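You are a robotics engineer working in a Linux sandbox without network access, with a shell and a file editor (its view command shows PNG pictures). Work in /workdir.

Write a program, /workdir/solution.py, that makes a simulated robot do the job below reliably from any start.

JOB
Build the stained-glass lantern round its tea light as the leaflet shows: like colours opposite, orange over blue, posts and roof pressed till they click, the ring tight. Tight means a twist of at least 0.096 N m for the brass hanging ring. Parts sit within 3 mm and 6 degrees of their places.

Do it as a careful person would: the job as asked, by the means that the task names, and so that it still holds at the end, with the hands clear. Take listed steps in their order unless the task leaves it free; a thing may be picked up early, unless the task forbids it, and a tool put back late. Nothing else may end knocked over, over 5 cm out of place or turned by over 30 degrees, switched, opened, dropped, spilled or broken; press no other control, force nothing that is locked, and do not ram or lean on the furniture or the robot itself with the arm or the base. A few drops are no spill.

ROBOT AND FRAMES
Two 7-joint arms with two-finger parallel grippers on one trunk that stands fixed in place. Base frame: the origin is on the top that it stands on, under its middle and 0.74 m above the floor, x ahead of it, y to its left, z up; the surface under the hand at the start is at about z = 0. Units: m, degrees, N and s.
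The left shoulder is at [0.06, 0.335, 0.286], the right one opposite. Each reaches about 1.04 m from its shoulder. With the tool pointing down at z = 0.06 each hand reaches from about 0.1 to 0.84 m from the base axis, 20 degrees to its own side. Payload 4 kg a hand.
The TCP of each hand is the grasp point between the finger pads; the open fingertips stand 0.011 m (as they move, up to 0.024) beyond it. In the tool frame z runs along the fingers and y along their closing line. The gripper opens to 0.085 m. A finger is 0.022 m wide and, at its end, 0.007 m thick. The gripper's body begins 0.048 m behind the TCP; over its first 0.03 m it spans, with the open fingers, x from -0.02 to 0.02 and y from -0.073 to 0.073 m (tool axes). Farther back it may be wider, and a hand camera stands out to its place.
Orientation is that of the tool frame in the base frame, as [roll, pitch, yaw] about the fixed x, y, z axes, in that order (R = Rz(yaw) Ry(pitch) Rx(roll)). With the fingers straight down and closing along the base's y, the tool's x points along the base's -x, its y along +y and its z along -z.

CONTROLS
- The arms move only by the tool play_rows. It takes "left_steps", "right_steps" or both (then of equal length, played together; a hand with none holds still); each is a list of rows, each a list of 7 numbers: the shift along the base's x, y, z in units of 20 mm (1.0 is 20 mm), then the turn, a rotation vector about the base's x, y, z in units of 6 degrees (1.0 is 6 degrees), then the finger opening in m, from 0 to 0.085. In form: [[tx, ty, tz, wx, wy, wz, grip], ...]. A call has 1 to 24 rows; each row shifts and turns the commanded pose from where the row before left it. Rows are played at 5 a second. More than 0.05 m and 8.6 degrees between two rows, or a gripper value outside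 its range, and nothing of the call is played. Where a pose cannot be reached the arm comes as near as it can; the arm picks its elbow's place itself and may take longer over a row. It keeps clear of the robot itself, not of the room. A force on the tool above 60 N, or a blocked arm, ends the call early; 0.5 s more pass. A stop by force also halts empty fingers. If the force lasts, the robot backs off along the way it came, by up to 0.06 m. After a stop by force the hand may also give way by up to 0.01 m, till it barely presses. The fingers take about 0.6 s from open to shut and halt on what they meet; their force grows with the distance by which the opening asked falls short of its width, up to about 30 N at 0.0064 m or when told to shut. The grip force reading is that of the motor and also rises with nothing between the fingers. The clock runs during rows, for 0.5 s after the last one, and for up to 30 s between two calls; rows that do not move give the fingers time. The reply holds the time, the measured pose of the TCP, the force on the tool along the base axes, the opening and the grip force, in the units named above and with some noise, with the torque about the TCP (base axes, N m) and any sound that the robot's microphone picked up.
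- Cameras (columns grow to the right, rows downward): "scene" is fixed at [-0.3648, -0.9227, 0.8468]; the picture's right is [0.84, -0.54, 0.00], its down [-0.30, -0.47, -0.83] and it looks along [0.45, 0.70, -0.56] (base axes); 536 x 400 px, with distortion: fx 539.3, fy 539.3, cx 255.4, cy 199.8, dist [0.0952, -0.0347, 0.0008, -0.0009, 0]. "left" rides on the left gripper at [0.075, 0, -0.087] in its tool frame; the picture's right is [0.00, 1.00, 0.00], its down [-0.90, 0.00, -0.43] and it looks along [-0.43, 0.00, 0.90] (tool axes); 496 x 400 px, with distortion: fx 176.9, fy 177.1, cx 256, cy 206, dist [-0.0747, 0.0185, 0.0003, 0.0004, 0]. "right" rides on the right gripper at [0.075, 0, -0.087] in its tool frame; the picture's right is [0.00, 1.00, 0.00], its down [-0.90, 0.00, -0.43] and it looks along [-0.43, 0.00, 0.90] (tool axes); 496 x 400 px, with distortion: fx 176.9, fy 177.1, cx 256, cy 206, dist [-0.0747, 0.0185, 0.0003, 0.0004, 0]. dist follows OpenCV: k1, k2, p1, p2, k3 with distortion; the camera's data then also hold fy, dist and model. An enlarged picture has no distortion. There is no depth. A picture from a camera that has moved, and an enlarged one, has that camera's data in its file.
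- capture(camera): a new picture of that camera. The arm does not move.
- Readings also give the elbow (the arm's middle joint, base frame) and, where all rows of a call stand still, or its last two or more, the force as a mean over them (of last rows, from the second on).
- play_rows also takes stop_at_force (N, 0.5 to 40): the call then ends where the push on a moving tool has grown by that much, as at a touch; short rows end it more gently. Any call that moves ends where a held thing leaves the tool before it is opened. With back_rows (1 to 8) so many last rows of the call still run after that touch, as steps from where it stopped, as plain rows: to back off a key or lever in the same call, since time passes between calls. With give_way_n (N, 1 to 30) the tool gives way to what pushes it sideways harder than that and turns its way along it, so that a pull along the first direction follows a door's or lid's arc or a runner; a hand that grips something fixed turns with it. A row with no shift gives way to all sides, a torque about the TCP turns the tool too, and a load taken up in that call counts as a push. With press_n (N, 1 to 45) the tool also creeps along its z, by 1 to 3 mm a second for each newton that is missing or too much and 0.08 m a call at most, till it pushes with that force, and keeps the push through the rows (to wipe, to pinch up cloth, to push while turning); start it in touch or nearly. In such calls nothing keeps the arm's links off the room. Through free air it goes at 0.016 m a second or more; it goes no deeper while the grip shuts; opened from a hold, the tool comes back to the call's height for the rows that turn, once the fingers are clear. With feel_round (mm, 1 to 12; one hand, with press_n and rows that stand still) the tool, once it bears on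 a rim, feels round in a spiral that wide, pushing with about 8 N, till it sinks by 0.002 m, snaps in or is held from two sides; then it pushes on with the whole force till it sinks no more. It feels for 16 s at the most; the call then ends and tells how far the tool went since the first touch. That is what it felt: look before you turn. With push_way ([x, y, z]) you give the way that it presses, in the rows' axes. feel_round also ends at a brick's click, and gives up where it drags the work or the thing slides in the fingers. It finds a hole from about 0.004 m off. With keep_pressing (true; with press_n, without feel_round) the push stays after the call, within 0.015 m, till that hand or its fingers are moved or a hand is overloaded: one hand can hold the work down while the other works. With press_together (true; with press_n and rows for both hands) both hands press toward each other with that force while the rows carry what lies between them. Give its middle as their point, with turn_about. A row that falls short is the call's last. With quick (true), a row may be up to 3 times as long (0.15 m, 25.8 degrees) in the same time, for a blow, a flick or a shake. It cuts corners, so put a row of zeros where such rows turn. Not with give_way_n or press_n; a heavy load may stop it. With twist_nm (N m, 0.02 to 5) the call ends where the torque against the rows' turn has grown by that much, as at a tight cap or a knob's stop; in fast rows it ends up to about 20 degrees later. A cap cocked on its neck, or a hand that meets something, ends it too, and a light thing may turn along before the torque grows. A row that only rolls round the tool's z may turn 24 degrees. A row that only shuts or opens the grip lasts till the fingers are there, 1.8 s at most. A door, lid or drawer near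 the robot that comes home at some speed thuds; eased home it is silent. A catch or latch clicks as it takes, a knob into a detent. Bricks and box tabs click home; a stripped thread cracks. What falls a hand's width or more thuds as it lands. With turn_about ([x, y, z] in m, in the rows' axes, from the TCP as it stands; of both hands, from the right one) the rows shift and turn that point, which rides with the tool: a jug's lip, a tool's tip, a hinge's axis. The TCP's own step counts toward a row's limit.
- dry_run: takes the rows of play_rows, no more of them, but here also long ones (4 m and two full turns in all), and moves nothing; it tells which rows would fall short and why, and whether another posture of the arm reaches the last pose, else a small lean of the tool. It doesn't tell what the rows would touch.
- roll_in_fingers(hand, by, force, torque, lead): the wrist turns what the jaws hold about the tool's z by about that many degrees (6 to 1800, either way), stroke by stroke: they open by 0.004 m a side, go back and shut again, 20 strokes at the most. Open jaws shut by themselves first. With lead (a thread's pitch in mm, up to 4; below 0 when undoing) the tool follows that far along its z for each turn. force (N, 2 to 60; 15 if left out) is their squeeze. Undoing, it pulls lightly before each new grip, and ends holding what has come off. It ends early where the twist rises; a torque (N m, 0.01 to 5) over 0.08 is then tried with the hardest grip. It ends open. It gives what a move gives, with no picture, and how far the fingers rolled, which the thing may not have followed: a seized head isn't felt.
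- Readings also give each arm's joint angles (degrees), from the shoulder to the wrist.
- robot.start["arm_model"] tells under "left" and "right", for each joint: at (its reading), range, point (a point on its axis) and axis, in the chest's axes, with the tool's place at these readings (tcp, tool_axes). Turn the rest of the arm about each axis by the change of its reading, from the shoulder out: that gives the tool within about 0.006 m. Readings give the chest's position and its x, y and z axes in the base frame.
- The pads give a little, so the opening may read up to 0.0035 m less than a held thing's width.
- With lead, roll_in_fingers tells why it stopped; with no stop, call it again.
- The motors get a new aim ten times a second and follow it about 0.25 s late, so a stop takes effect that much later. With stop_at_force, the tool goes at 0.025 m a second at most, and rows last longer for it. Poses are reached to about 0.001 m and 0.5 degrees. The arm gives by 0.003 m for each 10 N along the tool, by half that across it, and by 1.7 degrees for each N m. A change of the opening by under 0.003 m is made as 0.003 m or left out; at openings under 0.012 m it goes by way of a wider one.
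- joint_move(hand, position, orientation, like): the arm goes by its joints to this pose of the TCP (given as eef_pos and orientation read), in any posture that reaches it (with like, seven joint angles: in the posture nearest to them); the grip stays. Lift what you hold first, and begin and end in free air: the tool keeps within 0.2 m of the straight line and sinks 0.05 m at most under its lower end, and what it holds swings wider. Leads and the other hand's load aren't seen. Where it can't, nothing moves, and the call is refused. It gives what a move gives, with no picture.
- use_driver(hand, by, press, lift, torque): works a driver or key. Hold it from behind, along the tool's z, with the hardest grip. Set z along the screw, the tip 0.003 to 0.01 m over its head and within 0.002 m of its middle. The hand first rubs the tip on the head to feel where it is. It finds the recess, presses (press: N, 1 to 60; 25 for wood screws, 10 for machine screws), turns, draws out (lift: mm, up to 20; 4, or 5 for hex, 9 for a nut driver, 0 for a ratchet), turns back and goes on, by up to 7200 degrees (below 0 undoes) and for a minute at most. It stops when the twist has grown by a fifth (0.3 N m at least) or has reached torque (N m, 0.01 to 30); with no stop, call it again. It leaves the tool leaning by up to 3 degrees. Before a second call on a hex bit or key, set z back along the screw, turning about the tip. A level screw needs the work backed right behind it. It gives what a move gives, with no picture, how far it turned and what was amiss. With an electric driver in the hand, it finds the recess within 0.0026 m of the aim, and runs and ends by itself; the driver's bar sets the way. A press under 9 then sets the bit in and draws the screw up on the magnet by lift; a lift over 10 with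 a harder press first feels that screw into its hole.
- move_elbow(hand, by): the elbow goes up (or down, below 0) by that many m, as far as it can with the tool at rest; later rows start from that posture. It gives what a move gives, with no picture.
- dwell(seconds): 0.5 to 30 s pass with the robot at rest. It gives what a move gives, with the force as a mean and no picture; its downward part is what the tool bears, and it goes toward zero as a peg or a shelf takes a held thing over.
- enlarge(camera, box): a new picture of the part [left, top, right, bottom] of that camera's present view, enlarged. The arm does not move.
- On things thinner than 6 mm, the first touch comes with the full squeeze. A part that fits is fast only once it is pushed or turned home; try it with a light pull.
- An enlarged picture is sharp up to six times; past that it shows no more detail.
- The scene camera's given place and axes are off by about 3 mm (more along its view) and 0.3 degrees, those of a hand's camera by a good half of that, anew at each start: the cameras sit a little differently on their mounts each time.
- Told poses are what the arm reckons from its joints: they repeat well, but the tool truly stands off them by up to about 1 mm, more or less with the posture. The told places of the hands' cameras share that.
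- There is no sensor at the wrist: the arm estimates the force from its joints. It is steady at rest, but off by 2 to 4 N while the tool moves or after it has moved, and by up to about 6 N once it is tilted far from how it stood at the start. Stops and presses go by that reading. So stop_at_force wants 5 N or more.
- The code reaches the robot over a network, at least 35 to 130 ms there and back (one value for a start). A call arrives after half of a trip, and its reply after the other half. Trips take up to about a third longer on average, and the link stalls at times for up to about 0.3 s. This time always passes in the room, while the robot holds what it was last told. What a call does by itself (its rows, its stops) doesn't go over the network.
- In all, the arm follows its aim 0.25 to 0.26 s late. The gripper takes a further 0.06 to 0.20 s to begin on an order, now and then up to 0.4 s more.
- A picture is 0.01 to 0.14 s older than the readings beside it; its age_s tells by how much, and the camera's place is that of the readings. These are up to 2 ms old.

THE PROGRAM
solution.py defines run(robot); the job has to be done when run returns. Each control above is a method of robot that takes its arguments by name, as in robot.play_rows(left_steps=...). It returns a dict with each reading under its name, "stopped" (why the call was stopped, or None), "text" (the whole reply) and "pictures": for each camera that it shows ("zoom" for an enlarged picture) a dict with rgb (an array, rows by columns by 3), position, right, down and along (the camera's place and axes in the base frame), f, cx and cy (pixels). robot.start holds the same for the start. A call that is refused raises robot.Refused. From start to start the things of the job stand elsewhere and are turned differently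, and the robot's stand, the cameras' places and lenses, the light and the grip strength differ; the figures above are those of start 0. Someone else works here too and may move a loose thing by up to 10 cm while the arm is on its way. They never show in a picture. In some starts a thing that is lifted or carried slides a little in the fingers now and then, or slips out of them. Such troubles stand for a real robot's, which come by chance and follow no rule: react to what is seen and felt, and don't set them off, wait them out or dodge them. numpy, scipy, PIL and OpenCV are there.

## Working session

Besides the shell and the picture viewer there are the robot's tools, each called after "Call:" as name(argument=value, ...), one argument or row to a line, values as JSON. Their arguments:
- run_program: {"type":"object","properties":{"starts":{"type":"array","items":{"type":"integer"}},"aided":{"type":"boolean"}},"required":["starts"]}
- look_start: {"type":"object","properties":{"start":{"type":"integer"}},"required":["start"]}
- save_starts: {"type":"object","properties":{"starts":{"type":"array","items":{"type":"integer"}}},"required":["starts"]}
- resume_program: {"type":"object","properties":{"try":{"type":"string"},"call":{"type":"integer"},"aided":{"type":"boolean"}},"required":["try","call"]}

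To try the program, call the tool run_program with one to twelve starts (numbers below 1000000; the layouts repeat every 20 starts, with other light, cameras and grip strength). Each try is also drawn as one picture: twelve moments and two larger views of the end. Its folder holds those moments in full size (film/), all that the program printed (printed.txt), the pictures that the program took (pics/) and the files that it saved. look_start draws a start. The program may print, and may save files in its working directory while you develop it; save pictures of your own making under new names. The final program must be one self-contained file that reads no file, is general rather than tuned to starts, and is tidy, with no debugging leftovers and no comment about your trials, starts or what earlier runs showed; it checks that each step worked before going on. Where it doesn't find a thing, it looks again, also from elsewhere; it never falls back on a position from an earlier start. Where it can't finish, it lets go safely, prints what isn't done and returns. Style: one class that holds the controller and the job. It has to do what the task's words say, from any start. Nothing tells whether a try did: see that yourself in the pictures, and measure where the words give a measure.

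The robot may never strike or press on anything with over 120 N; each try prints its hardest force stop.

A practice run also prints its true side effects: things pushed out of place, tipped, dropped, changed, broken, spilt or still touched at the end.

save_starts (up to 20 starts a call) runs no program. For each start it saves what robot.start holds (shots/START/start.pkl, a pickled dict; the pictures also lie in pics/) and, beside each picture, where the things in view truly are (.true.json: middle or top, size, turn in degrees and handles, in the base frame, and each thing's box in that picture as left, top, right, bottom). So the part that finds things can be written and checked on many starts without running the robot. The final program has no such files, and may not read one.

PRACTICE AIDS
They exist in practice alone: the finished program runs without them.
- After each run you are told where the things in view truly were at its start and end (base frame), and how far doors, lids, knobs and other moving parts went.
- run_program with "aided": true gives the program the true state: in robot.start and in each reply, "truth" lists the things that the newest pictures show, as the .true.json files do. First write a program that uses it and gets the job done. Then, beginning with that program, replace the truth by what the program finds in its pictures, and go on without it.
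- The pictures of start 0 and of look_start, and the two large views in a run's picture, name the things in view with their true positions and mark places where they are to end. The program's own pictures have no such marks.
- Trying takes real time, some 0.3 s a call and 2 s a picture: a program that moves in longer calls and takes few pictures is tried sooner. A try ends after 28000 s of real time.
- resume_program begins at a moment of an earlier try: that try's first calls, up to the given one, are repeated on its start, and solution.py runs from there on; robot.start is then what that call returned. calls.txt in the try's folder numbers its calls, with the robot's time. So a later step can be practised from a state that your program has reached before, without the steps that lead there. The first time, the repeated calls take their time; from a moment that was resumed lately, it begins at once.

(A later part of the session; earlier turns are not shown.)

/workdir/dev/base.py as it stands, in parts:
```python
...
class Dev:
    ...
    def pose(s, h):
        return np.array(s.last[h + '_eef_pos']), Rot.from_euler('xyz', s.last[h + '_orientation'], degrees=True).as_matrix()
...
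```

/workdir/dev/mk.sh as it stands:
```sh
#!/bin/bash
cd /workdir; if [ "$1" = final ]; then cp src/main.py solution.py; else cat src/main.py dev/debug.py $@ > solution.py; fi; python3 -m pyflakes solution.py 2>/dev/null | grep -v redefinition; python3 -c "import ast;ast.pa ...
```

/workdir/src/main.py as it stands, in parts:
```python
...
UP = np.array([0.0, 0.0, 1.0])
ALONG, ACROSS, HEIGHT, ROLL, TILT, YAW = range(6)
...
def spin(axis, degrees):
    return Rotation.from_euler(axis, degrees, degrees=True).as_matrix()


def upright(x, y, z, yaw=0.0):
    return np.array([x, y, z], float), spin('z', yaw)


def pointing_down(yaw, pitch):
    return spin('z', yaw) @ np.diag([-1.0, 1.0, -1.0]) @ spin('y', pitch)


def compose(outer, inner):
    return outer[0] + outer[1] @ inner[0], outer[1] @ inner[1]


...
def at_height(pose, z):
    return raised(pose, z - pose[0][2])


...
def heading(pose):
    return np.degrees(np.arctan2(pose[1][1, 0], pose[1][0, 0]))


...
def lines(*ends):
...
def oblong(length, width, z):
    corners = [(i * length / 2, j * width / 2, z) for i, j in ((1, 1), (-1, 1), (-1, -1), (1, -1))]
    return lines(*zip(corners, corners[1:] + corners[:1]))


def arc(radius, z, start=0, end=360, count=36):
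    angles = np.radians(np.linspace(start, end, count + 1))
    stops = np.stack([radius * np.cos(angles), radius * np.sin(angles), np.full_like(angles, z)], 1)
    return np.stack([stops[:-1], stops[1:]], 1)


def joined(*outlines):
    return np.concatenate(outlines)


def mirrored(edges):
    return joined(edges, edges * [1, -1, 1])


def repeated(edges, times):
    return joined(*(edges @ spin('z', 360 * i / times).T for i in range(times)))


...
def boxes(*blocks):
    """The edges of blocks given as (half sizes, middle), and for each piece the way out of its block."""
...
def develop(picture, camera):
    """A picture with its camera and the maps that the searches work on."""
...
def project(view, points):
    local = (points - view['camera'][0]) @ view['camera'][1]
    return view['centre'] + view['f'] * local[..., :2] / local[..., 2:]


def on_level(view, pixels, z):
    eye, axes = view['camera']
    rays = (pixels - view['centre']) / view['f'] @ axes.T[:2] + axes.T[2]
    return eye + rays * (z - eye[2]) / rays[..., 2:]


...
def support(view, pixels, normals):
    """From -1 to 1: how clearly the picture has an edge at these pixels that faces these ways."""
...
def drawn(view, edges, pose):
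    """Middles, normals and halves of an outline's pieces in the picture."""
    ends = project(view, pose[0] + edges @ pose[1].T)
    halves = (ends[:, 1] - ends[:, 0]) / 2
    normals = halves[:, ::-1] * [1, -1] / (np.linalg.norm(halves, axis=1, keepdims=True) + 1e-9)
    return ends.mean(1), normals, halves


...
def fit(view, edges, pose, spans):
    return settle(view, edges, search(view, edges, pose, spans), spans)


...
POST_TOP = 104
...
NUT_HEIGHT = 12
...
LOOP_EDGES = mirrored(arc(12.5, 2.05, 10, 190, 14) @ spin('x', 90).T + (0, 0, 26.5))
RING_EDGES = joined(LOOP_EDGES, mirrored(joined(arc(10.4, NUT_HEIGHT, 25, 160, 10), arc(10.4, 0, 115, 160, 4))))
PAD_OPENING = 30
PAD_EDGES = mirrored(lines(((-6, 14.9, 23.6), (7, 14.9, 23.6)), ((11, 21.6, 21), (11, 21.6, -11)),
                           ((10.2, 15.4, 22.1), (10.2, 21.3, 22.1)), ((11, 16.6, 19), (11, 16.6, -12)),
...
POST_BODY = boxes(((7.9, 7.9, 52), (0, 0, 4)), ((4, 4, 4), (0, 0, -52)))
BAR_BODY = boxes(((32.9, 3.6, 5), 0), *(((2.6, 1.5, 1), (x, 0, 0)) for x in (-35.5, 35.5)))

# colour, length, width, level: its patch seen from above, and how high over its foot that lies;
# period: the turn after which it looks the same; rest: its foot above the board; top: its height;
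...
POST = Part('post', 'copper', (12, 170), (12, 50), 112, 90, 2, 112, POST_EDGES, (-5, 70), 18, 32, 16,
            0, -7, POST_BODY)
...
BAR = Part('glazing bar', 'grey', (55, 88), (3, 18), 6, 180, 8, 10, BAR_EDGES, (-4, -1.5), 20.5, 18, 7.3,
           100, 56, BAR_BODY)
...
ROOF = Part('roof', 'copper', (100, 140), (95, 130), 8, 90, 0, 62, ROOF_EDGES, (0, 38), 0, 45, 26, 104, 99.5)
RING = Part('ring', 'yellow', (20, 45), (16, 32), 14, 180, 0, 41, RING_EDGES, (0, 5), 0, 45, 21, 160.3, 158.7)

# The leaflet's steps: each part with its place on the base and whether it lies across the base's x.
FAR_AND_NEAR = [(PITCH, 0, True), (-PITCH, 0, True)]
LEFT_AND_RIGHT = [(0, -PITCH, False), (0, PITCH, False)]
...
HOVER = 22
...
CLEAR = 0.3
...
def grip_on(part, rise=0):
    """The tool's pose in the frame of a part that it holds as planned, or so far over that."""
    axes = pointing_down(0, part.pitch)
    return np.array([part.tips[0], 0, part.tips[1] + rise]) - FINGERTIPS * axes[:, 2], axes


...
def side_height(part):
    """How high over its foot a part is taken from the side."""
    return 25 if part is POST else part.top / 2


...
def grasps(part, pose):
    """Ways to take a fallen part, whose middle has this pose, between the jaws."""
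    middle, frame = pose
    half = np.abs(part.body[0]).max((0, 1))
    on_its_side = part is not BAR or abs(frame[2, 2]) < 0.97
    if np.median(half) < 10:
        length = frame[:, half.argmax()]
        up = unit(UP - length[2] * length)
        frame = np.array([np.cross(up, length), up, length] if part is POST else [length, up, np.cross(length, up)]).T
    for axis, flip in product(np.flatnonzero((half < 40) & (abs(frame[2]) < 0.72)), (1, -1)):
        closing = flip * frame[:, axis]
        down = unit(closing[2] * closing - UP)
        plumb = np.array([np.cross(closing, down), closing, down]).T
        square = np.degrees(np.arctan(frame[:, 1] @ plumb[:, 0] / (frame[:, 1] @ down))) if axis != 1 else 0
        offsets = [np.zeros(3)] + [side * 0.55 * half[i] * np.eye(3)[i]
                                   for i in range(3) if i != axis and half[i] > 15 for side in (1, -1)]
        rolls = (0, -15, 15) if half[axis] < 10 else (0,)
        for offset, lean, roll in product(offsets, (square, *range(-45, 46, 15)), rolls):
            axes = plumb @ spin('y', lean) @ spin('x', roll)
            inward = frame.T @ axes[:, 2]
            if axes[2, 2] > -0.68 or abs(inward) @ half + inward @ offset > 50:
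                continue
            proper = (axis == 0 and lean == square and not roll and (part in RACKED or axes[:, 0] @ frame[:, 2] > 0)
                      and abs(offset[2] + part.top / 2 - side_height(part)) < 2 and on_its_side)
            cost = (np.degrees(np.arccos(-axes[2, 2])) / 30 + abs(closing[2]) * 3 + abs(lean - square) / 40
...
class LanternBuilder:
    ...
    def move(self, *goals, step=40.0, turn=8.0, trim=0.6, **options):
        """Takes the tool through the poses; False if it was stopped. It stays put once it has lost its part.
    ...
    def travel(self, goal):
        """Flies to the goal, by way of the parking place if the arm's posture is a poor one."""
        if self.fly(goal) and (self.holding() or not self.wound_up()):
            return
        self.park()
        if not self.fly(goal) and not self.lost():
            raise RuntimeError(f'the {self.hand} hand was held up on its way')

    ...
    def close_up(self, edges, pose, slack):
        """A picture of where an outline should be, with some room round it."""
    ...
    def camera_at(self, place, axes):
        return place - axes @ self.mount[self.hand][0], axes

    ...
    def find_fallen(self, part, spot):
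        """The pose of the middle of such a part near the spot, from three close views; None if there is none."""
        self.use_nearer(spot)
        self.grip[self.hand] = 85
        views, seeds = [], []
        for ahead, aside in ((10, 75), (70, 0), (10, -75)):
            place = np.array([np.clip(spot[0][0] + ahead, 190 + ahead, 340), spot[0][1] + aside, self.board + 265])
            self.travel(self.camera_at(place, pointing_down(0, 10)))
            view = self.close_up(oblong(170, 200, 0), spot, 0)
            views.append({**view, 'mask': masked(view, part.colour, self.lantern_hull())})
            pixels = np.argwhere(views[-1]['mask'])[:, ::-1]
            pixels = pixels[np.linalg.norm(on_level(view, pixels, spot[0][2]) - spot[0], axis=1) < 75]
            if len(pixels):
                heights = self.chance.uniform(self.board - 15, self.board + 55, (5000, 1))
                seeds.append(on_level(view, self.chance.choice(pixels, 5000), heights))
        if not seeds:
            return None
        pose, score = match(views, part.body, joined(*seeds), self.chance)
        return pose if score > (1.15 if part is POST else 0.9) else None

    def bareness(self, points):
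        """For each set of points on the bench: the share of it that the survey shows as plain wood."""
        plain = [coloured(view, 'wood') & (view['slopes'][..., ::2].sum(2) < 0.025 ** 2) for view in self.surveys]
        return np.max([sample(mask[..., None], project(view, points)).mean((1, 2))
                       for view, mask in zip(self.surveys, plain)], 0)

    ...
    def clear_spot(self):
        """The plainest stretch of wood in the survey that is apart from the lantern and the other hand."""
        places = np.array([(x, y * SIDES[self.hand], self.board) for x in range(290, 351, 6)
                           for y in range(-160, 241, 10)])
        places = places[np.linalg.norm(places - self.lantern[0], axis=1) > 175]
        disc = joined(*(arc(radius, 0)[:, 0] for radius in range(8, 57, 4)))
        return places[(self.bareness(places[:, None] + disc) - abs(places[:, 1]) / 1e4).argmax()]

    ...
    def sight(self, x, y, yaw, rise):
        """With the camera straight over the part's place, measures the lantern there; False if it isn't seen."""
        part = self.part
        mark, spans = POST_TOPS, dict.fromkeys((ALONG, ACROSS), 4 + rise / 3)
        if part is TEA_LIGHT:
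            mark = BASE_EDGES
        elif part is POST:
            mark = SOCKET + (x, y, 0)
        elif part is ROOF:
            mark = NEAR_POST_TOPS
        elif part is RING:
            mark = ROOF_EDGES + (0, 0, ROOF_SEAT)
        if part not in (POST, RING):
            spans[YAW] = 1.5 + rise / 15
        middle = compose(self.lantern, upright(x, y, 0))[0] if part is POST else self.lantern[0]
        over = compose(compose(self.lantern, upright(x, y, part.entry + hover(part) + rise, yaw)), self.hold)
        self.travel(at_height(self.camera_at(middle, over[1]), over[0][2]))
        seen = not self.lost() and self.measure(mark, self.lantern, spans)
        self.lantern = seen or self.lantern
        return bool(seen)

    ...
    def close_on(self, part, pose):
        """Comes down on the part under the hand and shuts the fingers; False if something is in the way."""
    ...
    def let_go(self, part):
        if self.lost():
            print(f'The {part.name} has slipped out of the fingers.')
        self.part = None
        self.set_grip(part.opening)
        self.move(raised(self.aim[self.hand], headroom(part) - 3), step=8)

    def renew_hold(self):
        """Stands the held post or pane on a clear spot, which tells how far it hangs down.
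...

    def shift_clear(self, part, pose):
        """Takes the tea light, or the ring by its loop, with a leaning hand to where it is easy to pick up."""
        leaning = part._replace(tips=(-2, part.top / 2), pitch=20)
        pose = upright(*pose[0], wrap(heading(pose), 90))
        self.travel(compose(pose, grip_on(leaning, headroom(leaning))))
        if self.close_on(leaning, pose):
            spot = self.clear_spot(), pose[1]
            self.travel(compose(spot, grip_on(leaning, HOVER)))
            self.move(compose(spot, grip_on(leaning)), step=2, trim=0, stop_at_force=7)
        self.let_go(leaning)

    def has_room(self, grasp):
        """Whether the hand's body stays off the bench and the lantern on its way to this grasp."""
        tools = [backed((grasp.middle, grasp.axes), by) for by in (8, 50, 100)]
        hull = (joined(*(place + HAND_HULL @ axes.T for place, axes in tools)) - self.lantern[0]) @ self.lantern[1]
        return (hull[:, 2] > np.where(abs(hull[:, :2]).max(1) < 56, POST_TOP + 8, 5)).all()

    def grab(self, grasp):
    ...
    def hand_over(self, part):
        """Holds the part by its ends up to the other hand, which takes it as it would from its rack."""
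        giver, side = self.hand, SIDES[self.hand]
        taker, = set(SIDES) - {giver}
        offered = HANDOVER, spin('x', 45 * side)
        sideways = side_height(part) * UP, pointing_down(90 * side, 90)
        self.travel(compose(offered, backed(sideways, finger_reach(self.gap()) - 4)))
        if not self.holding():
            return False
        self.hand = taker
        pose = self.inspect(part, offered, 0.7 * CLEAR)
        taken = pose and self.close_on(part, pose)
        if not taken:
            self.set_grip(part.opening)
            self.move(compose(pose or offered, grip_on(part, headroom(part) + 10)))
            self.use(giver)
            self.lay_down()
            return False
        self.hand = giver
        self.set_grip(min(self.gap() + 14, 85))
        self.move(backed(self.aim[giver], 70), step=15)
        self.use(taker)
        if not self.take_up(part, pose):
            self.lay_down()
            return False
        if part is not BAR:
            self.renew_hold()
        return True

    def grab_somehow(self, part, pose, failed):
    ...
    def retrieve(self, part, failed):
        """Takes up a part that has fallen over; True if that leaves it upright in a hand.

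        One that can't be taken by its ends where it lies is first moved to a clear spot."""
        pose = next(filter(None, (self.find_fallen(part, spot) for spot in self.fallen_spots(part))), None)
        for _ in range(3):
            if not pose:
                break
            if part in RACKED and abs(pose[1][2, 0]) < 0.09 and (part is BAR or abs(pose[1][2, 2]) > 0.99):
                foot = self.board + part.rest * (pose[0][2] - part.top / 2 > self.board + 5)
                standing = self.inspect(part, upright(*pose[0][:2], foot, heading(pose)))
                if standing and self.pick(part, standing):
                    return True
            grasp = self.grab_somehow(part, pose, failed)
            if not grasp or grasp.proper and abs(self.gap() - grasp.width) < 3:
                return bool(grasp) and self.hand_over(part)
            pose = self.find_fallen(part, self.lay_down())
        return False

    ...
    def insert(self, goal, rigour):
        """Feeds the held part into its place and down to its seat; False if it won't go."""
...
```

View /workdir/runs/041_start613/pics/715_zoom.png

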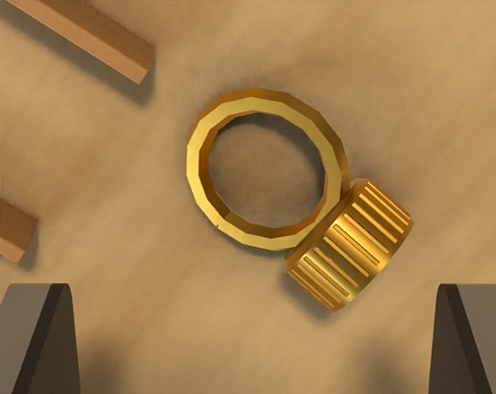

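```bash
cd /workdir; cat > dev/lying.py <<'EOF'
import sys, json; sys.path.insert(0, '/workdir/src')
from main import *
from PIL import Image
np.set_printoptions(precision=2, suppress=True)
def load(run, n):
    c = json.load(open(f'/workdir/runs/{run}/pics/{n}_zoom.json'))
    c['rgb'] = np.array(Image.open(f'/workdir/runs/{run}/pics/{n}_zoom.png').convert('RGB'))
    v = develop(c, (1000 * np.array(c['position']), np.array([c[k] for k in ('right', 'down', 'along')]).T)); v['rgb'] = c['rgb']
    return v
def show(v, edges, pose):
    im = np.ascontiguousarray(v['rgb'][:, :, ::-1])
    for a, b in project(v, pose[0] + edges @ pose[1].T):
        cv2.line(im, tuple((a * 16).astype(int)), tuple(((a + b) * 8).astype(int)), (255, 255, 0), 1, cv2.LINE_AA, 4)
    return im[:390, :490]
if __name__ == '__main__':
    views = [load('041_start613', n) for n in (712, 715, 773)]
    loop = joined(arc(15.0, 0, 30, 330, 20), arc(10.9, 0, 0, 360, 16))
    nut = joined(*(arc(10.4, z, 100, 260, 8) @ spin('y', 90).T for z in (14.5, 26.5)), mirrored(lines(((15, 10.5, 0), (26, 10.5, 0)))))
    def poses(p):
        axis = upright(*p[:3], p[3]); axis = axis[0], axis[1] @ spin('y', p[4])
        return axis, (axis[0], axis[1] @ spin('x', p[5]))
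    def cost(p, by):
        a, l = poses(p)
        return -sum(2 * support(v, *drawn(v, loop, l)[:2]).mean() + support(v, *drawn(v, nut, a)[:2]).mean() for v in by)
    soft = [{**v, 'slopes': cv2.GaussianBlur(v['slopes'], (0, 0), 1.2)} for v in views]
    g = on_level(views[1], np.array([265., 168]), 24); print(g)
    r = differential_evolution(cost, [(g[0] - 5, g[0] + 5), (g[1] - 5, g[1] + 5), (14, 32), (-20, 20), (-25, 25), (-45, 45)], args=(soft,), seed=1, maxiter=150, tol=0, polish=False)
    print(r.x, r.fun)
    a, l = poses(r.x)
    cv2.imwrite('/tmp/ly.png', np.hstack([np.maximum(show(v, loop, l), show(v, nut, a)) for v in views]))
EOF
python3 dev/lying.py
```

```text
[262.32 282.43  24.  ]
[263.89 280.08  18.45  -2.48 -20.67   8.57] -4.926033774509657
```

View /tmp/ly.png

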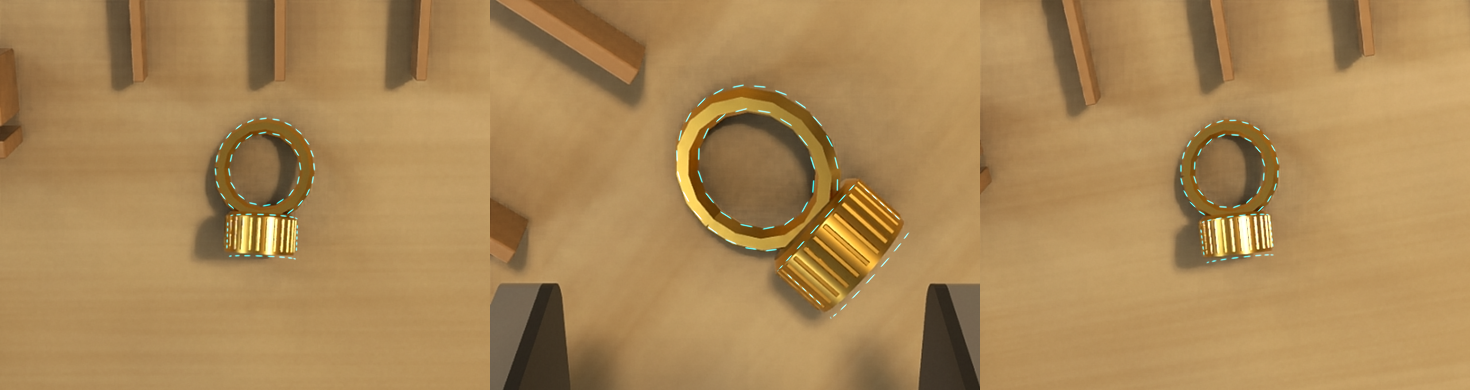

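```bash
cd /workdir; python3 - <<'EOF'
s = open('src/main.py').read()
def rep(a, b):
    global s
    assert s.count(a) == 1, (s.count(a), a)
    s = s.replace(a, b)
rep('''PAD_OPENING = 30
''', '''# A fallen ring rests on the rim of its nut and the tip of its loop.
FALLEN_RING = np.array([-20, 0, 13.3]), spin('y', 106) @ spin('z', 90)
FALLEN_RING_EDGES = FALLEN_RING[0] + joined(
    joined(arc(15, 0, -60, 240, 20), arc(10.9, 0, count=16)) @ spin('x', 90).T + (0, 0, 26.5), arc(10.4, 0, 20, 160, 6),
    repeated(lines(((10.4, 0, 0), (10.4, 0, NUT_HEIGHT))), 2)) @ FALLEN_RING[1].T
PAD_OPENING = 30
''')
rep('''for x in (-35.5, 35.5)))
''', '''for x in (-35.5, 35.5)))
RING_BODY = boxes(((10.4, 10.4, 20.5), 0))
''')
rep('''RING_EDGES, (0, 5), 0, 45, 21, 160.3, 158.7)
''', '''RING_EDGES, (0, 5), 0, 45, 21,
            160.3, 158.7, RING_BODY)
LOOP = RING._replace(edges=LOOP_EDGES, tips=(0, 21), opening=22, held=4.2)
''')
rep('''    return 25 if part is POST else part.top / 2
''', '''    return {POST.name: 25, RING.name: 2}.get(part.name, part.top / 2)
''')
rep('''    for axis, flip in product(np.flatnonzero((half < 40) & (abs(frame[2]) < 0.72)), (1, -1)):
''', '''    for axis, flip in product([0] if part is RING else np.flatnonzero((half < 40) & (abs(frame[2]) < 0.72)), (1, -1)):
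''')
rep('''        rolls = (0, -15, 15)''', '''        if part is RING:
            offsets = [(side_height(part) - part.top / 2) * UP]
        rolls = (0, -15, 15)''')
rep('''        self.grip[self.hand] = 85
        views, seeds = [], []
''', '''        self.grip[self.hand] = 85
        if part is RING:
            return self.find_fallen_ring(spot)
        views, seeds = [], []
''')
rep('''    def bareness(self, points):''', '''    def find_fallen_ring(self, spot):
        """The pose of the middle of a ring that lies near the spot, from one view down on it; None if there is none."""
        place = np.array([np.clip(spot[0][0], 190, 340), spot[0][1], self.ceiling + 110])
        self.travel(self.camera_at(place, pointing_down(0, 10)))
        pose = at_height(spot, self.board)
        view = self.close_up(oblong(50, 50, 0), pose, 15)
        pose, clarity = fit(view, FALLEN_RING_EDGES, pose, {ALONG: 12, ACROSS: 12, YAW: 180})
        return compose(compose(pose, FALLEN_RING), upright(0, 0, RING.top / 2)) if clarity > 1.2 * CLEAR else None

    def bareness(self, points):''')
rep('''        if self.close_on(leaning, pose):
            spot = self.clear_spot(), pose[1]
            self.travel(compose(spot, grip_on(leaning, HOVER)))
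            self.move(compose(spot, grip_on(leaning)), step=2, trim=0, stop_at_force=7)
        self.let_go(leaning)
''', '''        if self.close_on(leaning, pose):
            self.set_down(leaning, heading(pose))
        self.let_go(leaning)
''')
rep('''    def shift_clear(self, part, pose):''', '''    def set_down(self, part, yaw):
        """Lowers a part that is held as planned till it stands on a clear spot."""
        spot = upright(*self.clear_spot(), yaw)
        self.travel(compose(spot, grip_on(part, HOVER)))
        self.move(compose(spot, grip_on(part, -2)), step=2, trim=0, stop_at_force=7)

    def shift_clear(self, part, pose):''')
rep('''        return (hull[:, 2] > np.where(abs(hull[:, :2]).max(1) < 56, POST_TOP + 8, 5)).all()
''', '''        top = self.ceiling - 17 - self.lantern[0][2]
        return (hull[:, 2] > np.where(abs(hull[:, :2]).max(1) < 56, top, 5)).all()
''')
rep('''        """Holds the part by its ends up to the other hand, which takes it as it would from its rack."""
''', '''        """Holds the part by its ends up to the other hand, which takes it as it would from its rack.

        The ring is passed on by its loop, so it is only stood up, to be picked up afresh."""
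''')
rep('''        if part is not BAR:
            self.renew_hold()
        return True
''', '''        if part is LOOP:
            self.set_down(part, 0)
            self.let_go(part)
        elif part is not BAR:
            self.renew_hold()
        return part is not LOOP
''')
rep('''return bool(grasp) and self.hand_over(part)''', '''return bool(grasp) and self.hand_over(LOOP if part is RING else part)''')
open('src/main.py', 'w').write(s)
EOF
awk 'length>120{print FILENAME": "FNR}' src/main.py
cat > /tmp/t1.py <<'EOF'
import sys, time; sys.path.insert(0, '/workdir/dev')
from lying import *
print(FALLEN_RING[1])
ims = []
for run, n in [('041_start613', k) for k in (712, 735, 773, 753, 778, 672, 675)]:
    v = load(run, n); t = time.time()
    g = on_level(v, np.array([255., 195]), 20)
    pose, q = fit(v, FALLEN_RING_EDGES, upright(g[0], g[1], 15), {ALONG: 12, ACROSS: 12, YAW: 180})
    print(n, pose[0], round(heading(pose), 1), round(q, 2), round(time.time() - t, 1))
    ims.append(cv2.resize(show(v, FALLEN_RING_EDGES, pose), None, fx=0.75, fy=0.75))
    if n == 712:
        P = compose(compose(pose, FALLEN_RING), upright(0, 0, 20.5))
        for g in sorted(grasps(RING, P), key=lambda g: g.cost)[:6]: print(round(g.cost, 2), g.hand, g.middle, g.axes[:, 2], g.axes[:, 0], g.proper)
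ims.append(ims[0] * 0)
cv2.imwrite('/tmp/ly.png', np.vstack([np.hstack(ims[:4]), np.hstack(ims[4:])]))
EOF
python3 /tmp/t1.py
```

```text
[[-0.    0.28  0.96]
 [ 1.    0.    0.  ]
 [-0.    0.96 -0.28]]
712 [269.24 279.68  15.  ] 176.9 0.59 3.1
1.5 left [287.29 278.71  27.75] [-0.26  0.01 -0.97] [ 0.96 -0.05 -0.26] False
1.57 left [287.29 278.71  27.75] [-0.26  0.01 -0.97] [-0.96  0.05  0.26] False
2.38 left [287.29 278.71  27.75] [-0.5   0.03 -0.87] [ 0.86 -0.05 -0.5 ] False
2.45 left [287.29 278.71  27.75] [-0.5   0.03 -0.87] [-0.86  0.05  0.5 ] False
3.25 left [287.29 278.71  27.75] [-0.71  0.04 -0.71] [ 0.71 -0.04 -0.71] False
3.32 left [287.29 278.71  27.75] [-0.71  0.04 -0.71] [-0.71  0.04  0.71] False
735 [269.33 279.6   15.  ] 177.0 0.58 2.8
773 [268.76 280.06  15.  ] 178.4 0.54 2.6
753 [241.04  72.59  15.  ] -87.6 0.13 2.6
778 [178.12 201.56  15.  ] -179.3 0.17 2.6
672 [252.01 -37.32  15.  ] 82.9 0.17 0.6
675 [319.58 274.8   15.  ] 73.2 0.18 2.8
```

View /tmp/ly.png

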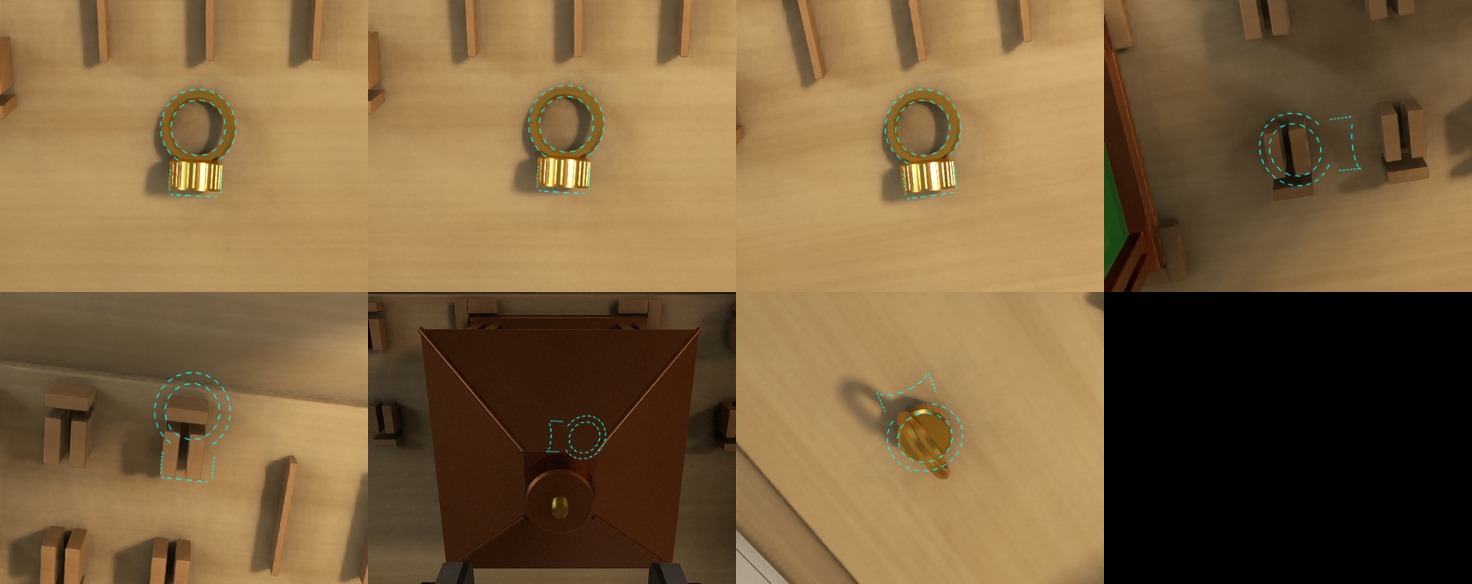

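```bash
cd /workdir; ls; md5sum solution.py src/main_v13.py src/main.py; diff src/main_v13.py src/main.py; cat dev/mk.sh; cat dev/h5.py
```

```text
dev
pics
runs
shots
solution.py
src
start0
30e7ebc80881272e0e92abdd0d37dcaa  solution.py
30e7ebc80881272e0e92abdd0d37dcaa  src/main_v13.py
f4785b9482e60bf0cbdc682b8ef49f7e  src/main.py
357a358,362
> # A fallen ring rests on the rim of its nut and the tip of its loop.
> FALLEN_RING = np.array([-20, 0, 13.3]), spin('y', 106) @ spin('z', 90)
> FALLEN_RING_EDGES = FALLEN_RING[0] + joined(
>     joined(arc(15, 0, -60, 240, 20), arc(10.9, 0, count=16)) @ spin('x', 90).T + (0, 0, 26.5), arc(10.4, 0, 20, 160, 6),
>     repeated(lines(((10.4, 0, 0), (10.4, 0, NUT_HEIGHT))), 2)) @ FALLEN_RING[1].T
364a370
> RING_BODY = boxes(((10.4, 10.4, 20.5), 0))
388c394,396
< RING = Part('ring', 'yellow', (20, 45), (16, 32), 14, 180, 0, 41, RING_EDGES, (0, 5), 0, 45, 21, 160.3, 158.7)
---
> RING = Part('ring', 'yellow', (20, 45), (16, 32), 14, 180, 0, 41, RING_EDGES, (0, 5), 0, 45, 21,
>             160.3, 158.7, RING_BODY)
> LOOP = RING._replace(edges=LOOP_EDGES, tips=(0, 21), opening=22, held=4.2)
483c491
<     return 25 if part is POST else part.top / 2
---
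>     return {POST.name: 25, RING.name: 2}.get(part.name, part.top / 2)
502c510
<     for axis, flip in product(np.flatnonzero((half < 40) & (abs(frame[2]) < 0.72)), (1, -1)):
---
>     for axis, flip in product([0] if part is RING else np.flatnonzero((half < 40) & (abs(frame[2]) < 0.72)), (1, -1)):
508a517,518
>         if part is RING:
>             offsets = [(side_height(part) - part.top / 2) * UP]
839a850,851
>         if part is RING:
>             return self.find_fallen_ring(spot)
855a868,876
>     def find_fallen_ring(self, spot):
>         """The pose of the middle of a ring that lies near the spot, from one view down on it; None if there is none."""
>         place = np.array([np.clip(spot[0][0], 190, 340), spot[0][1], self.ceiling + 110])
>         self.travel(self.camera_at(place, pointing_down(0, 10)))
>         pose = at_height(spot, self.board)
>         view = self.close_up(oblong(50, 50, 0), pose, 15)
>         pose, clarity = fit(view, FALLEN_RING_EDGES, pose, {ALONG: 12, ACROSS: 12, YAW: 180})
>         return compose(compose(pose, FALLEN_RING), upright(0, 0, RING.top / 2)) if clarity > 1.2 * CLEAR else None
> 
1023a1045,1050
>     def set_down(self, part, yaw):
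>         """Lowers a part that is held as planned till it stands on a clear spot."""
>         spot = upright(*self.clear_spot(), yaw)
>         self.travel(compose(spot, grip_on(part, HOVER)))
>         self.move(compose(spot, grip_on(part, -2)), step=2, trim=0, stop_at_force=7)
> 
1030,1032c1057
<             spot = self.clear_spot(), pose[1]
<             self.travel(compose(spot, grip_on(leaning, HOVER)))
<             self.move(compose(spot, grip_on(leaning)), step=2, trim=0, stop_at_force=7)
---
>             self.set_down(leaning, heading(pose))
1039c1064,1065
<         return (hull[:, 2] > np.where(abs(hull[:, :2]).max(1) < 56, POST_TOP + 8, 5)).all()
---
>         top = self.ceiling - 17 - self.lantern[0][2]
>         return (hull[:, 2] > np.where(abs(hull[:, :2]).max(1) < 56, top, 5)).all()
1062c1088,1090
<         """Holds the part by its ends up to the other hand, which takes it as it would from its rack."""
---
>         """Holds the part by its ends up to the other hand, which takes it as it would from its rack.
> 
>         The ring is passed on by its loop, so it is only stood up, to be picked up afresh."""
1086c1114,1117
<         if part is not BAR:
---
>         if part is LOOP:
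>             self.set_down(part, 0)
>             self.let_go(part)
>         elif part is not BAR:
1088c1119
<         return True
---
>         return part is not LOOP
1118c1149
<                 return bool(grasp) and self.hand_over(part)
---
>                 return bool(grasp) and self.hand_over(LOOP if part is RING else part)
#!/bin/bash
cd /workdir; if [ "$1" = final ]; then cp src/main.py solution.py; else cat src/main.py dev/debug.py $@ > solution.py; fi; python3 -m pyflakes solution.py 2>/dev/null | grep -v redefinition; python3 -c "import ast;ast.parse(open('/workdir/solution.py').read())"


# ======== practice: the robot first stands the ring at an awkward place and heading, then fetches it from there
PLACES = [(278, 290, 0), (280, 320, 47), (276, 262, 133), (282, 350, 20), (285, 300, 160), (279, 275, 68), (278, 290, 0), (284, 335, 112), (283, 310, 42), (281, 300, 178), (290, 370, 70), (280, 300, 140)]
def run(robot):
    d = Dev(robot)
    del STEPS[:]
    try:
        d.build(); d.done = 18
        k = int(round(abs(robot.start['left_eef_pos'][0]) * 1e4)) % len(PLACES)
        x, y, yaw = PLACES[k]
        print('place', k, x, y, yaw)
        d.fetch(RING)
        spot = upright(x, y, d.board, yaw)
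        d.travel(compose(raised(spot, 75), d.hold))
        d.sink(d.board, step=2, stop_at_force=7)
        _log(f'  !! PUT {d.load()[0]}')
        d.part = None
        d.set_grip(32); d.move(raised(d.aim[d.hand], 80), step=8)
        d.spots[RING.name] = []
        d.fetch(RING)
        print('held', d.load()[0].round(), round(d.gap(), 1), round(d.clarity, 2))
    except Exception:
        print(_tb.format_exc()[-300:])
    print('t', d.reading['t'], 'calls', d.calls)
```

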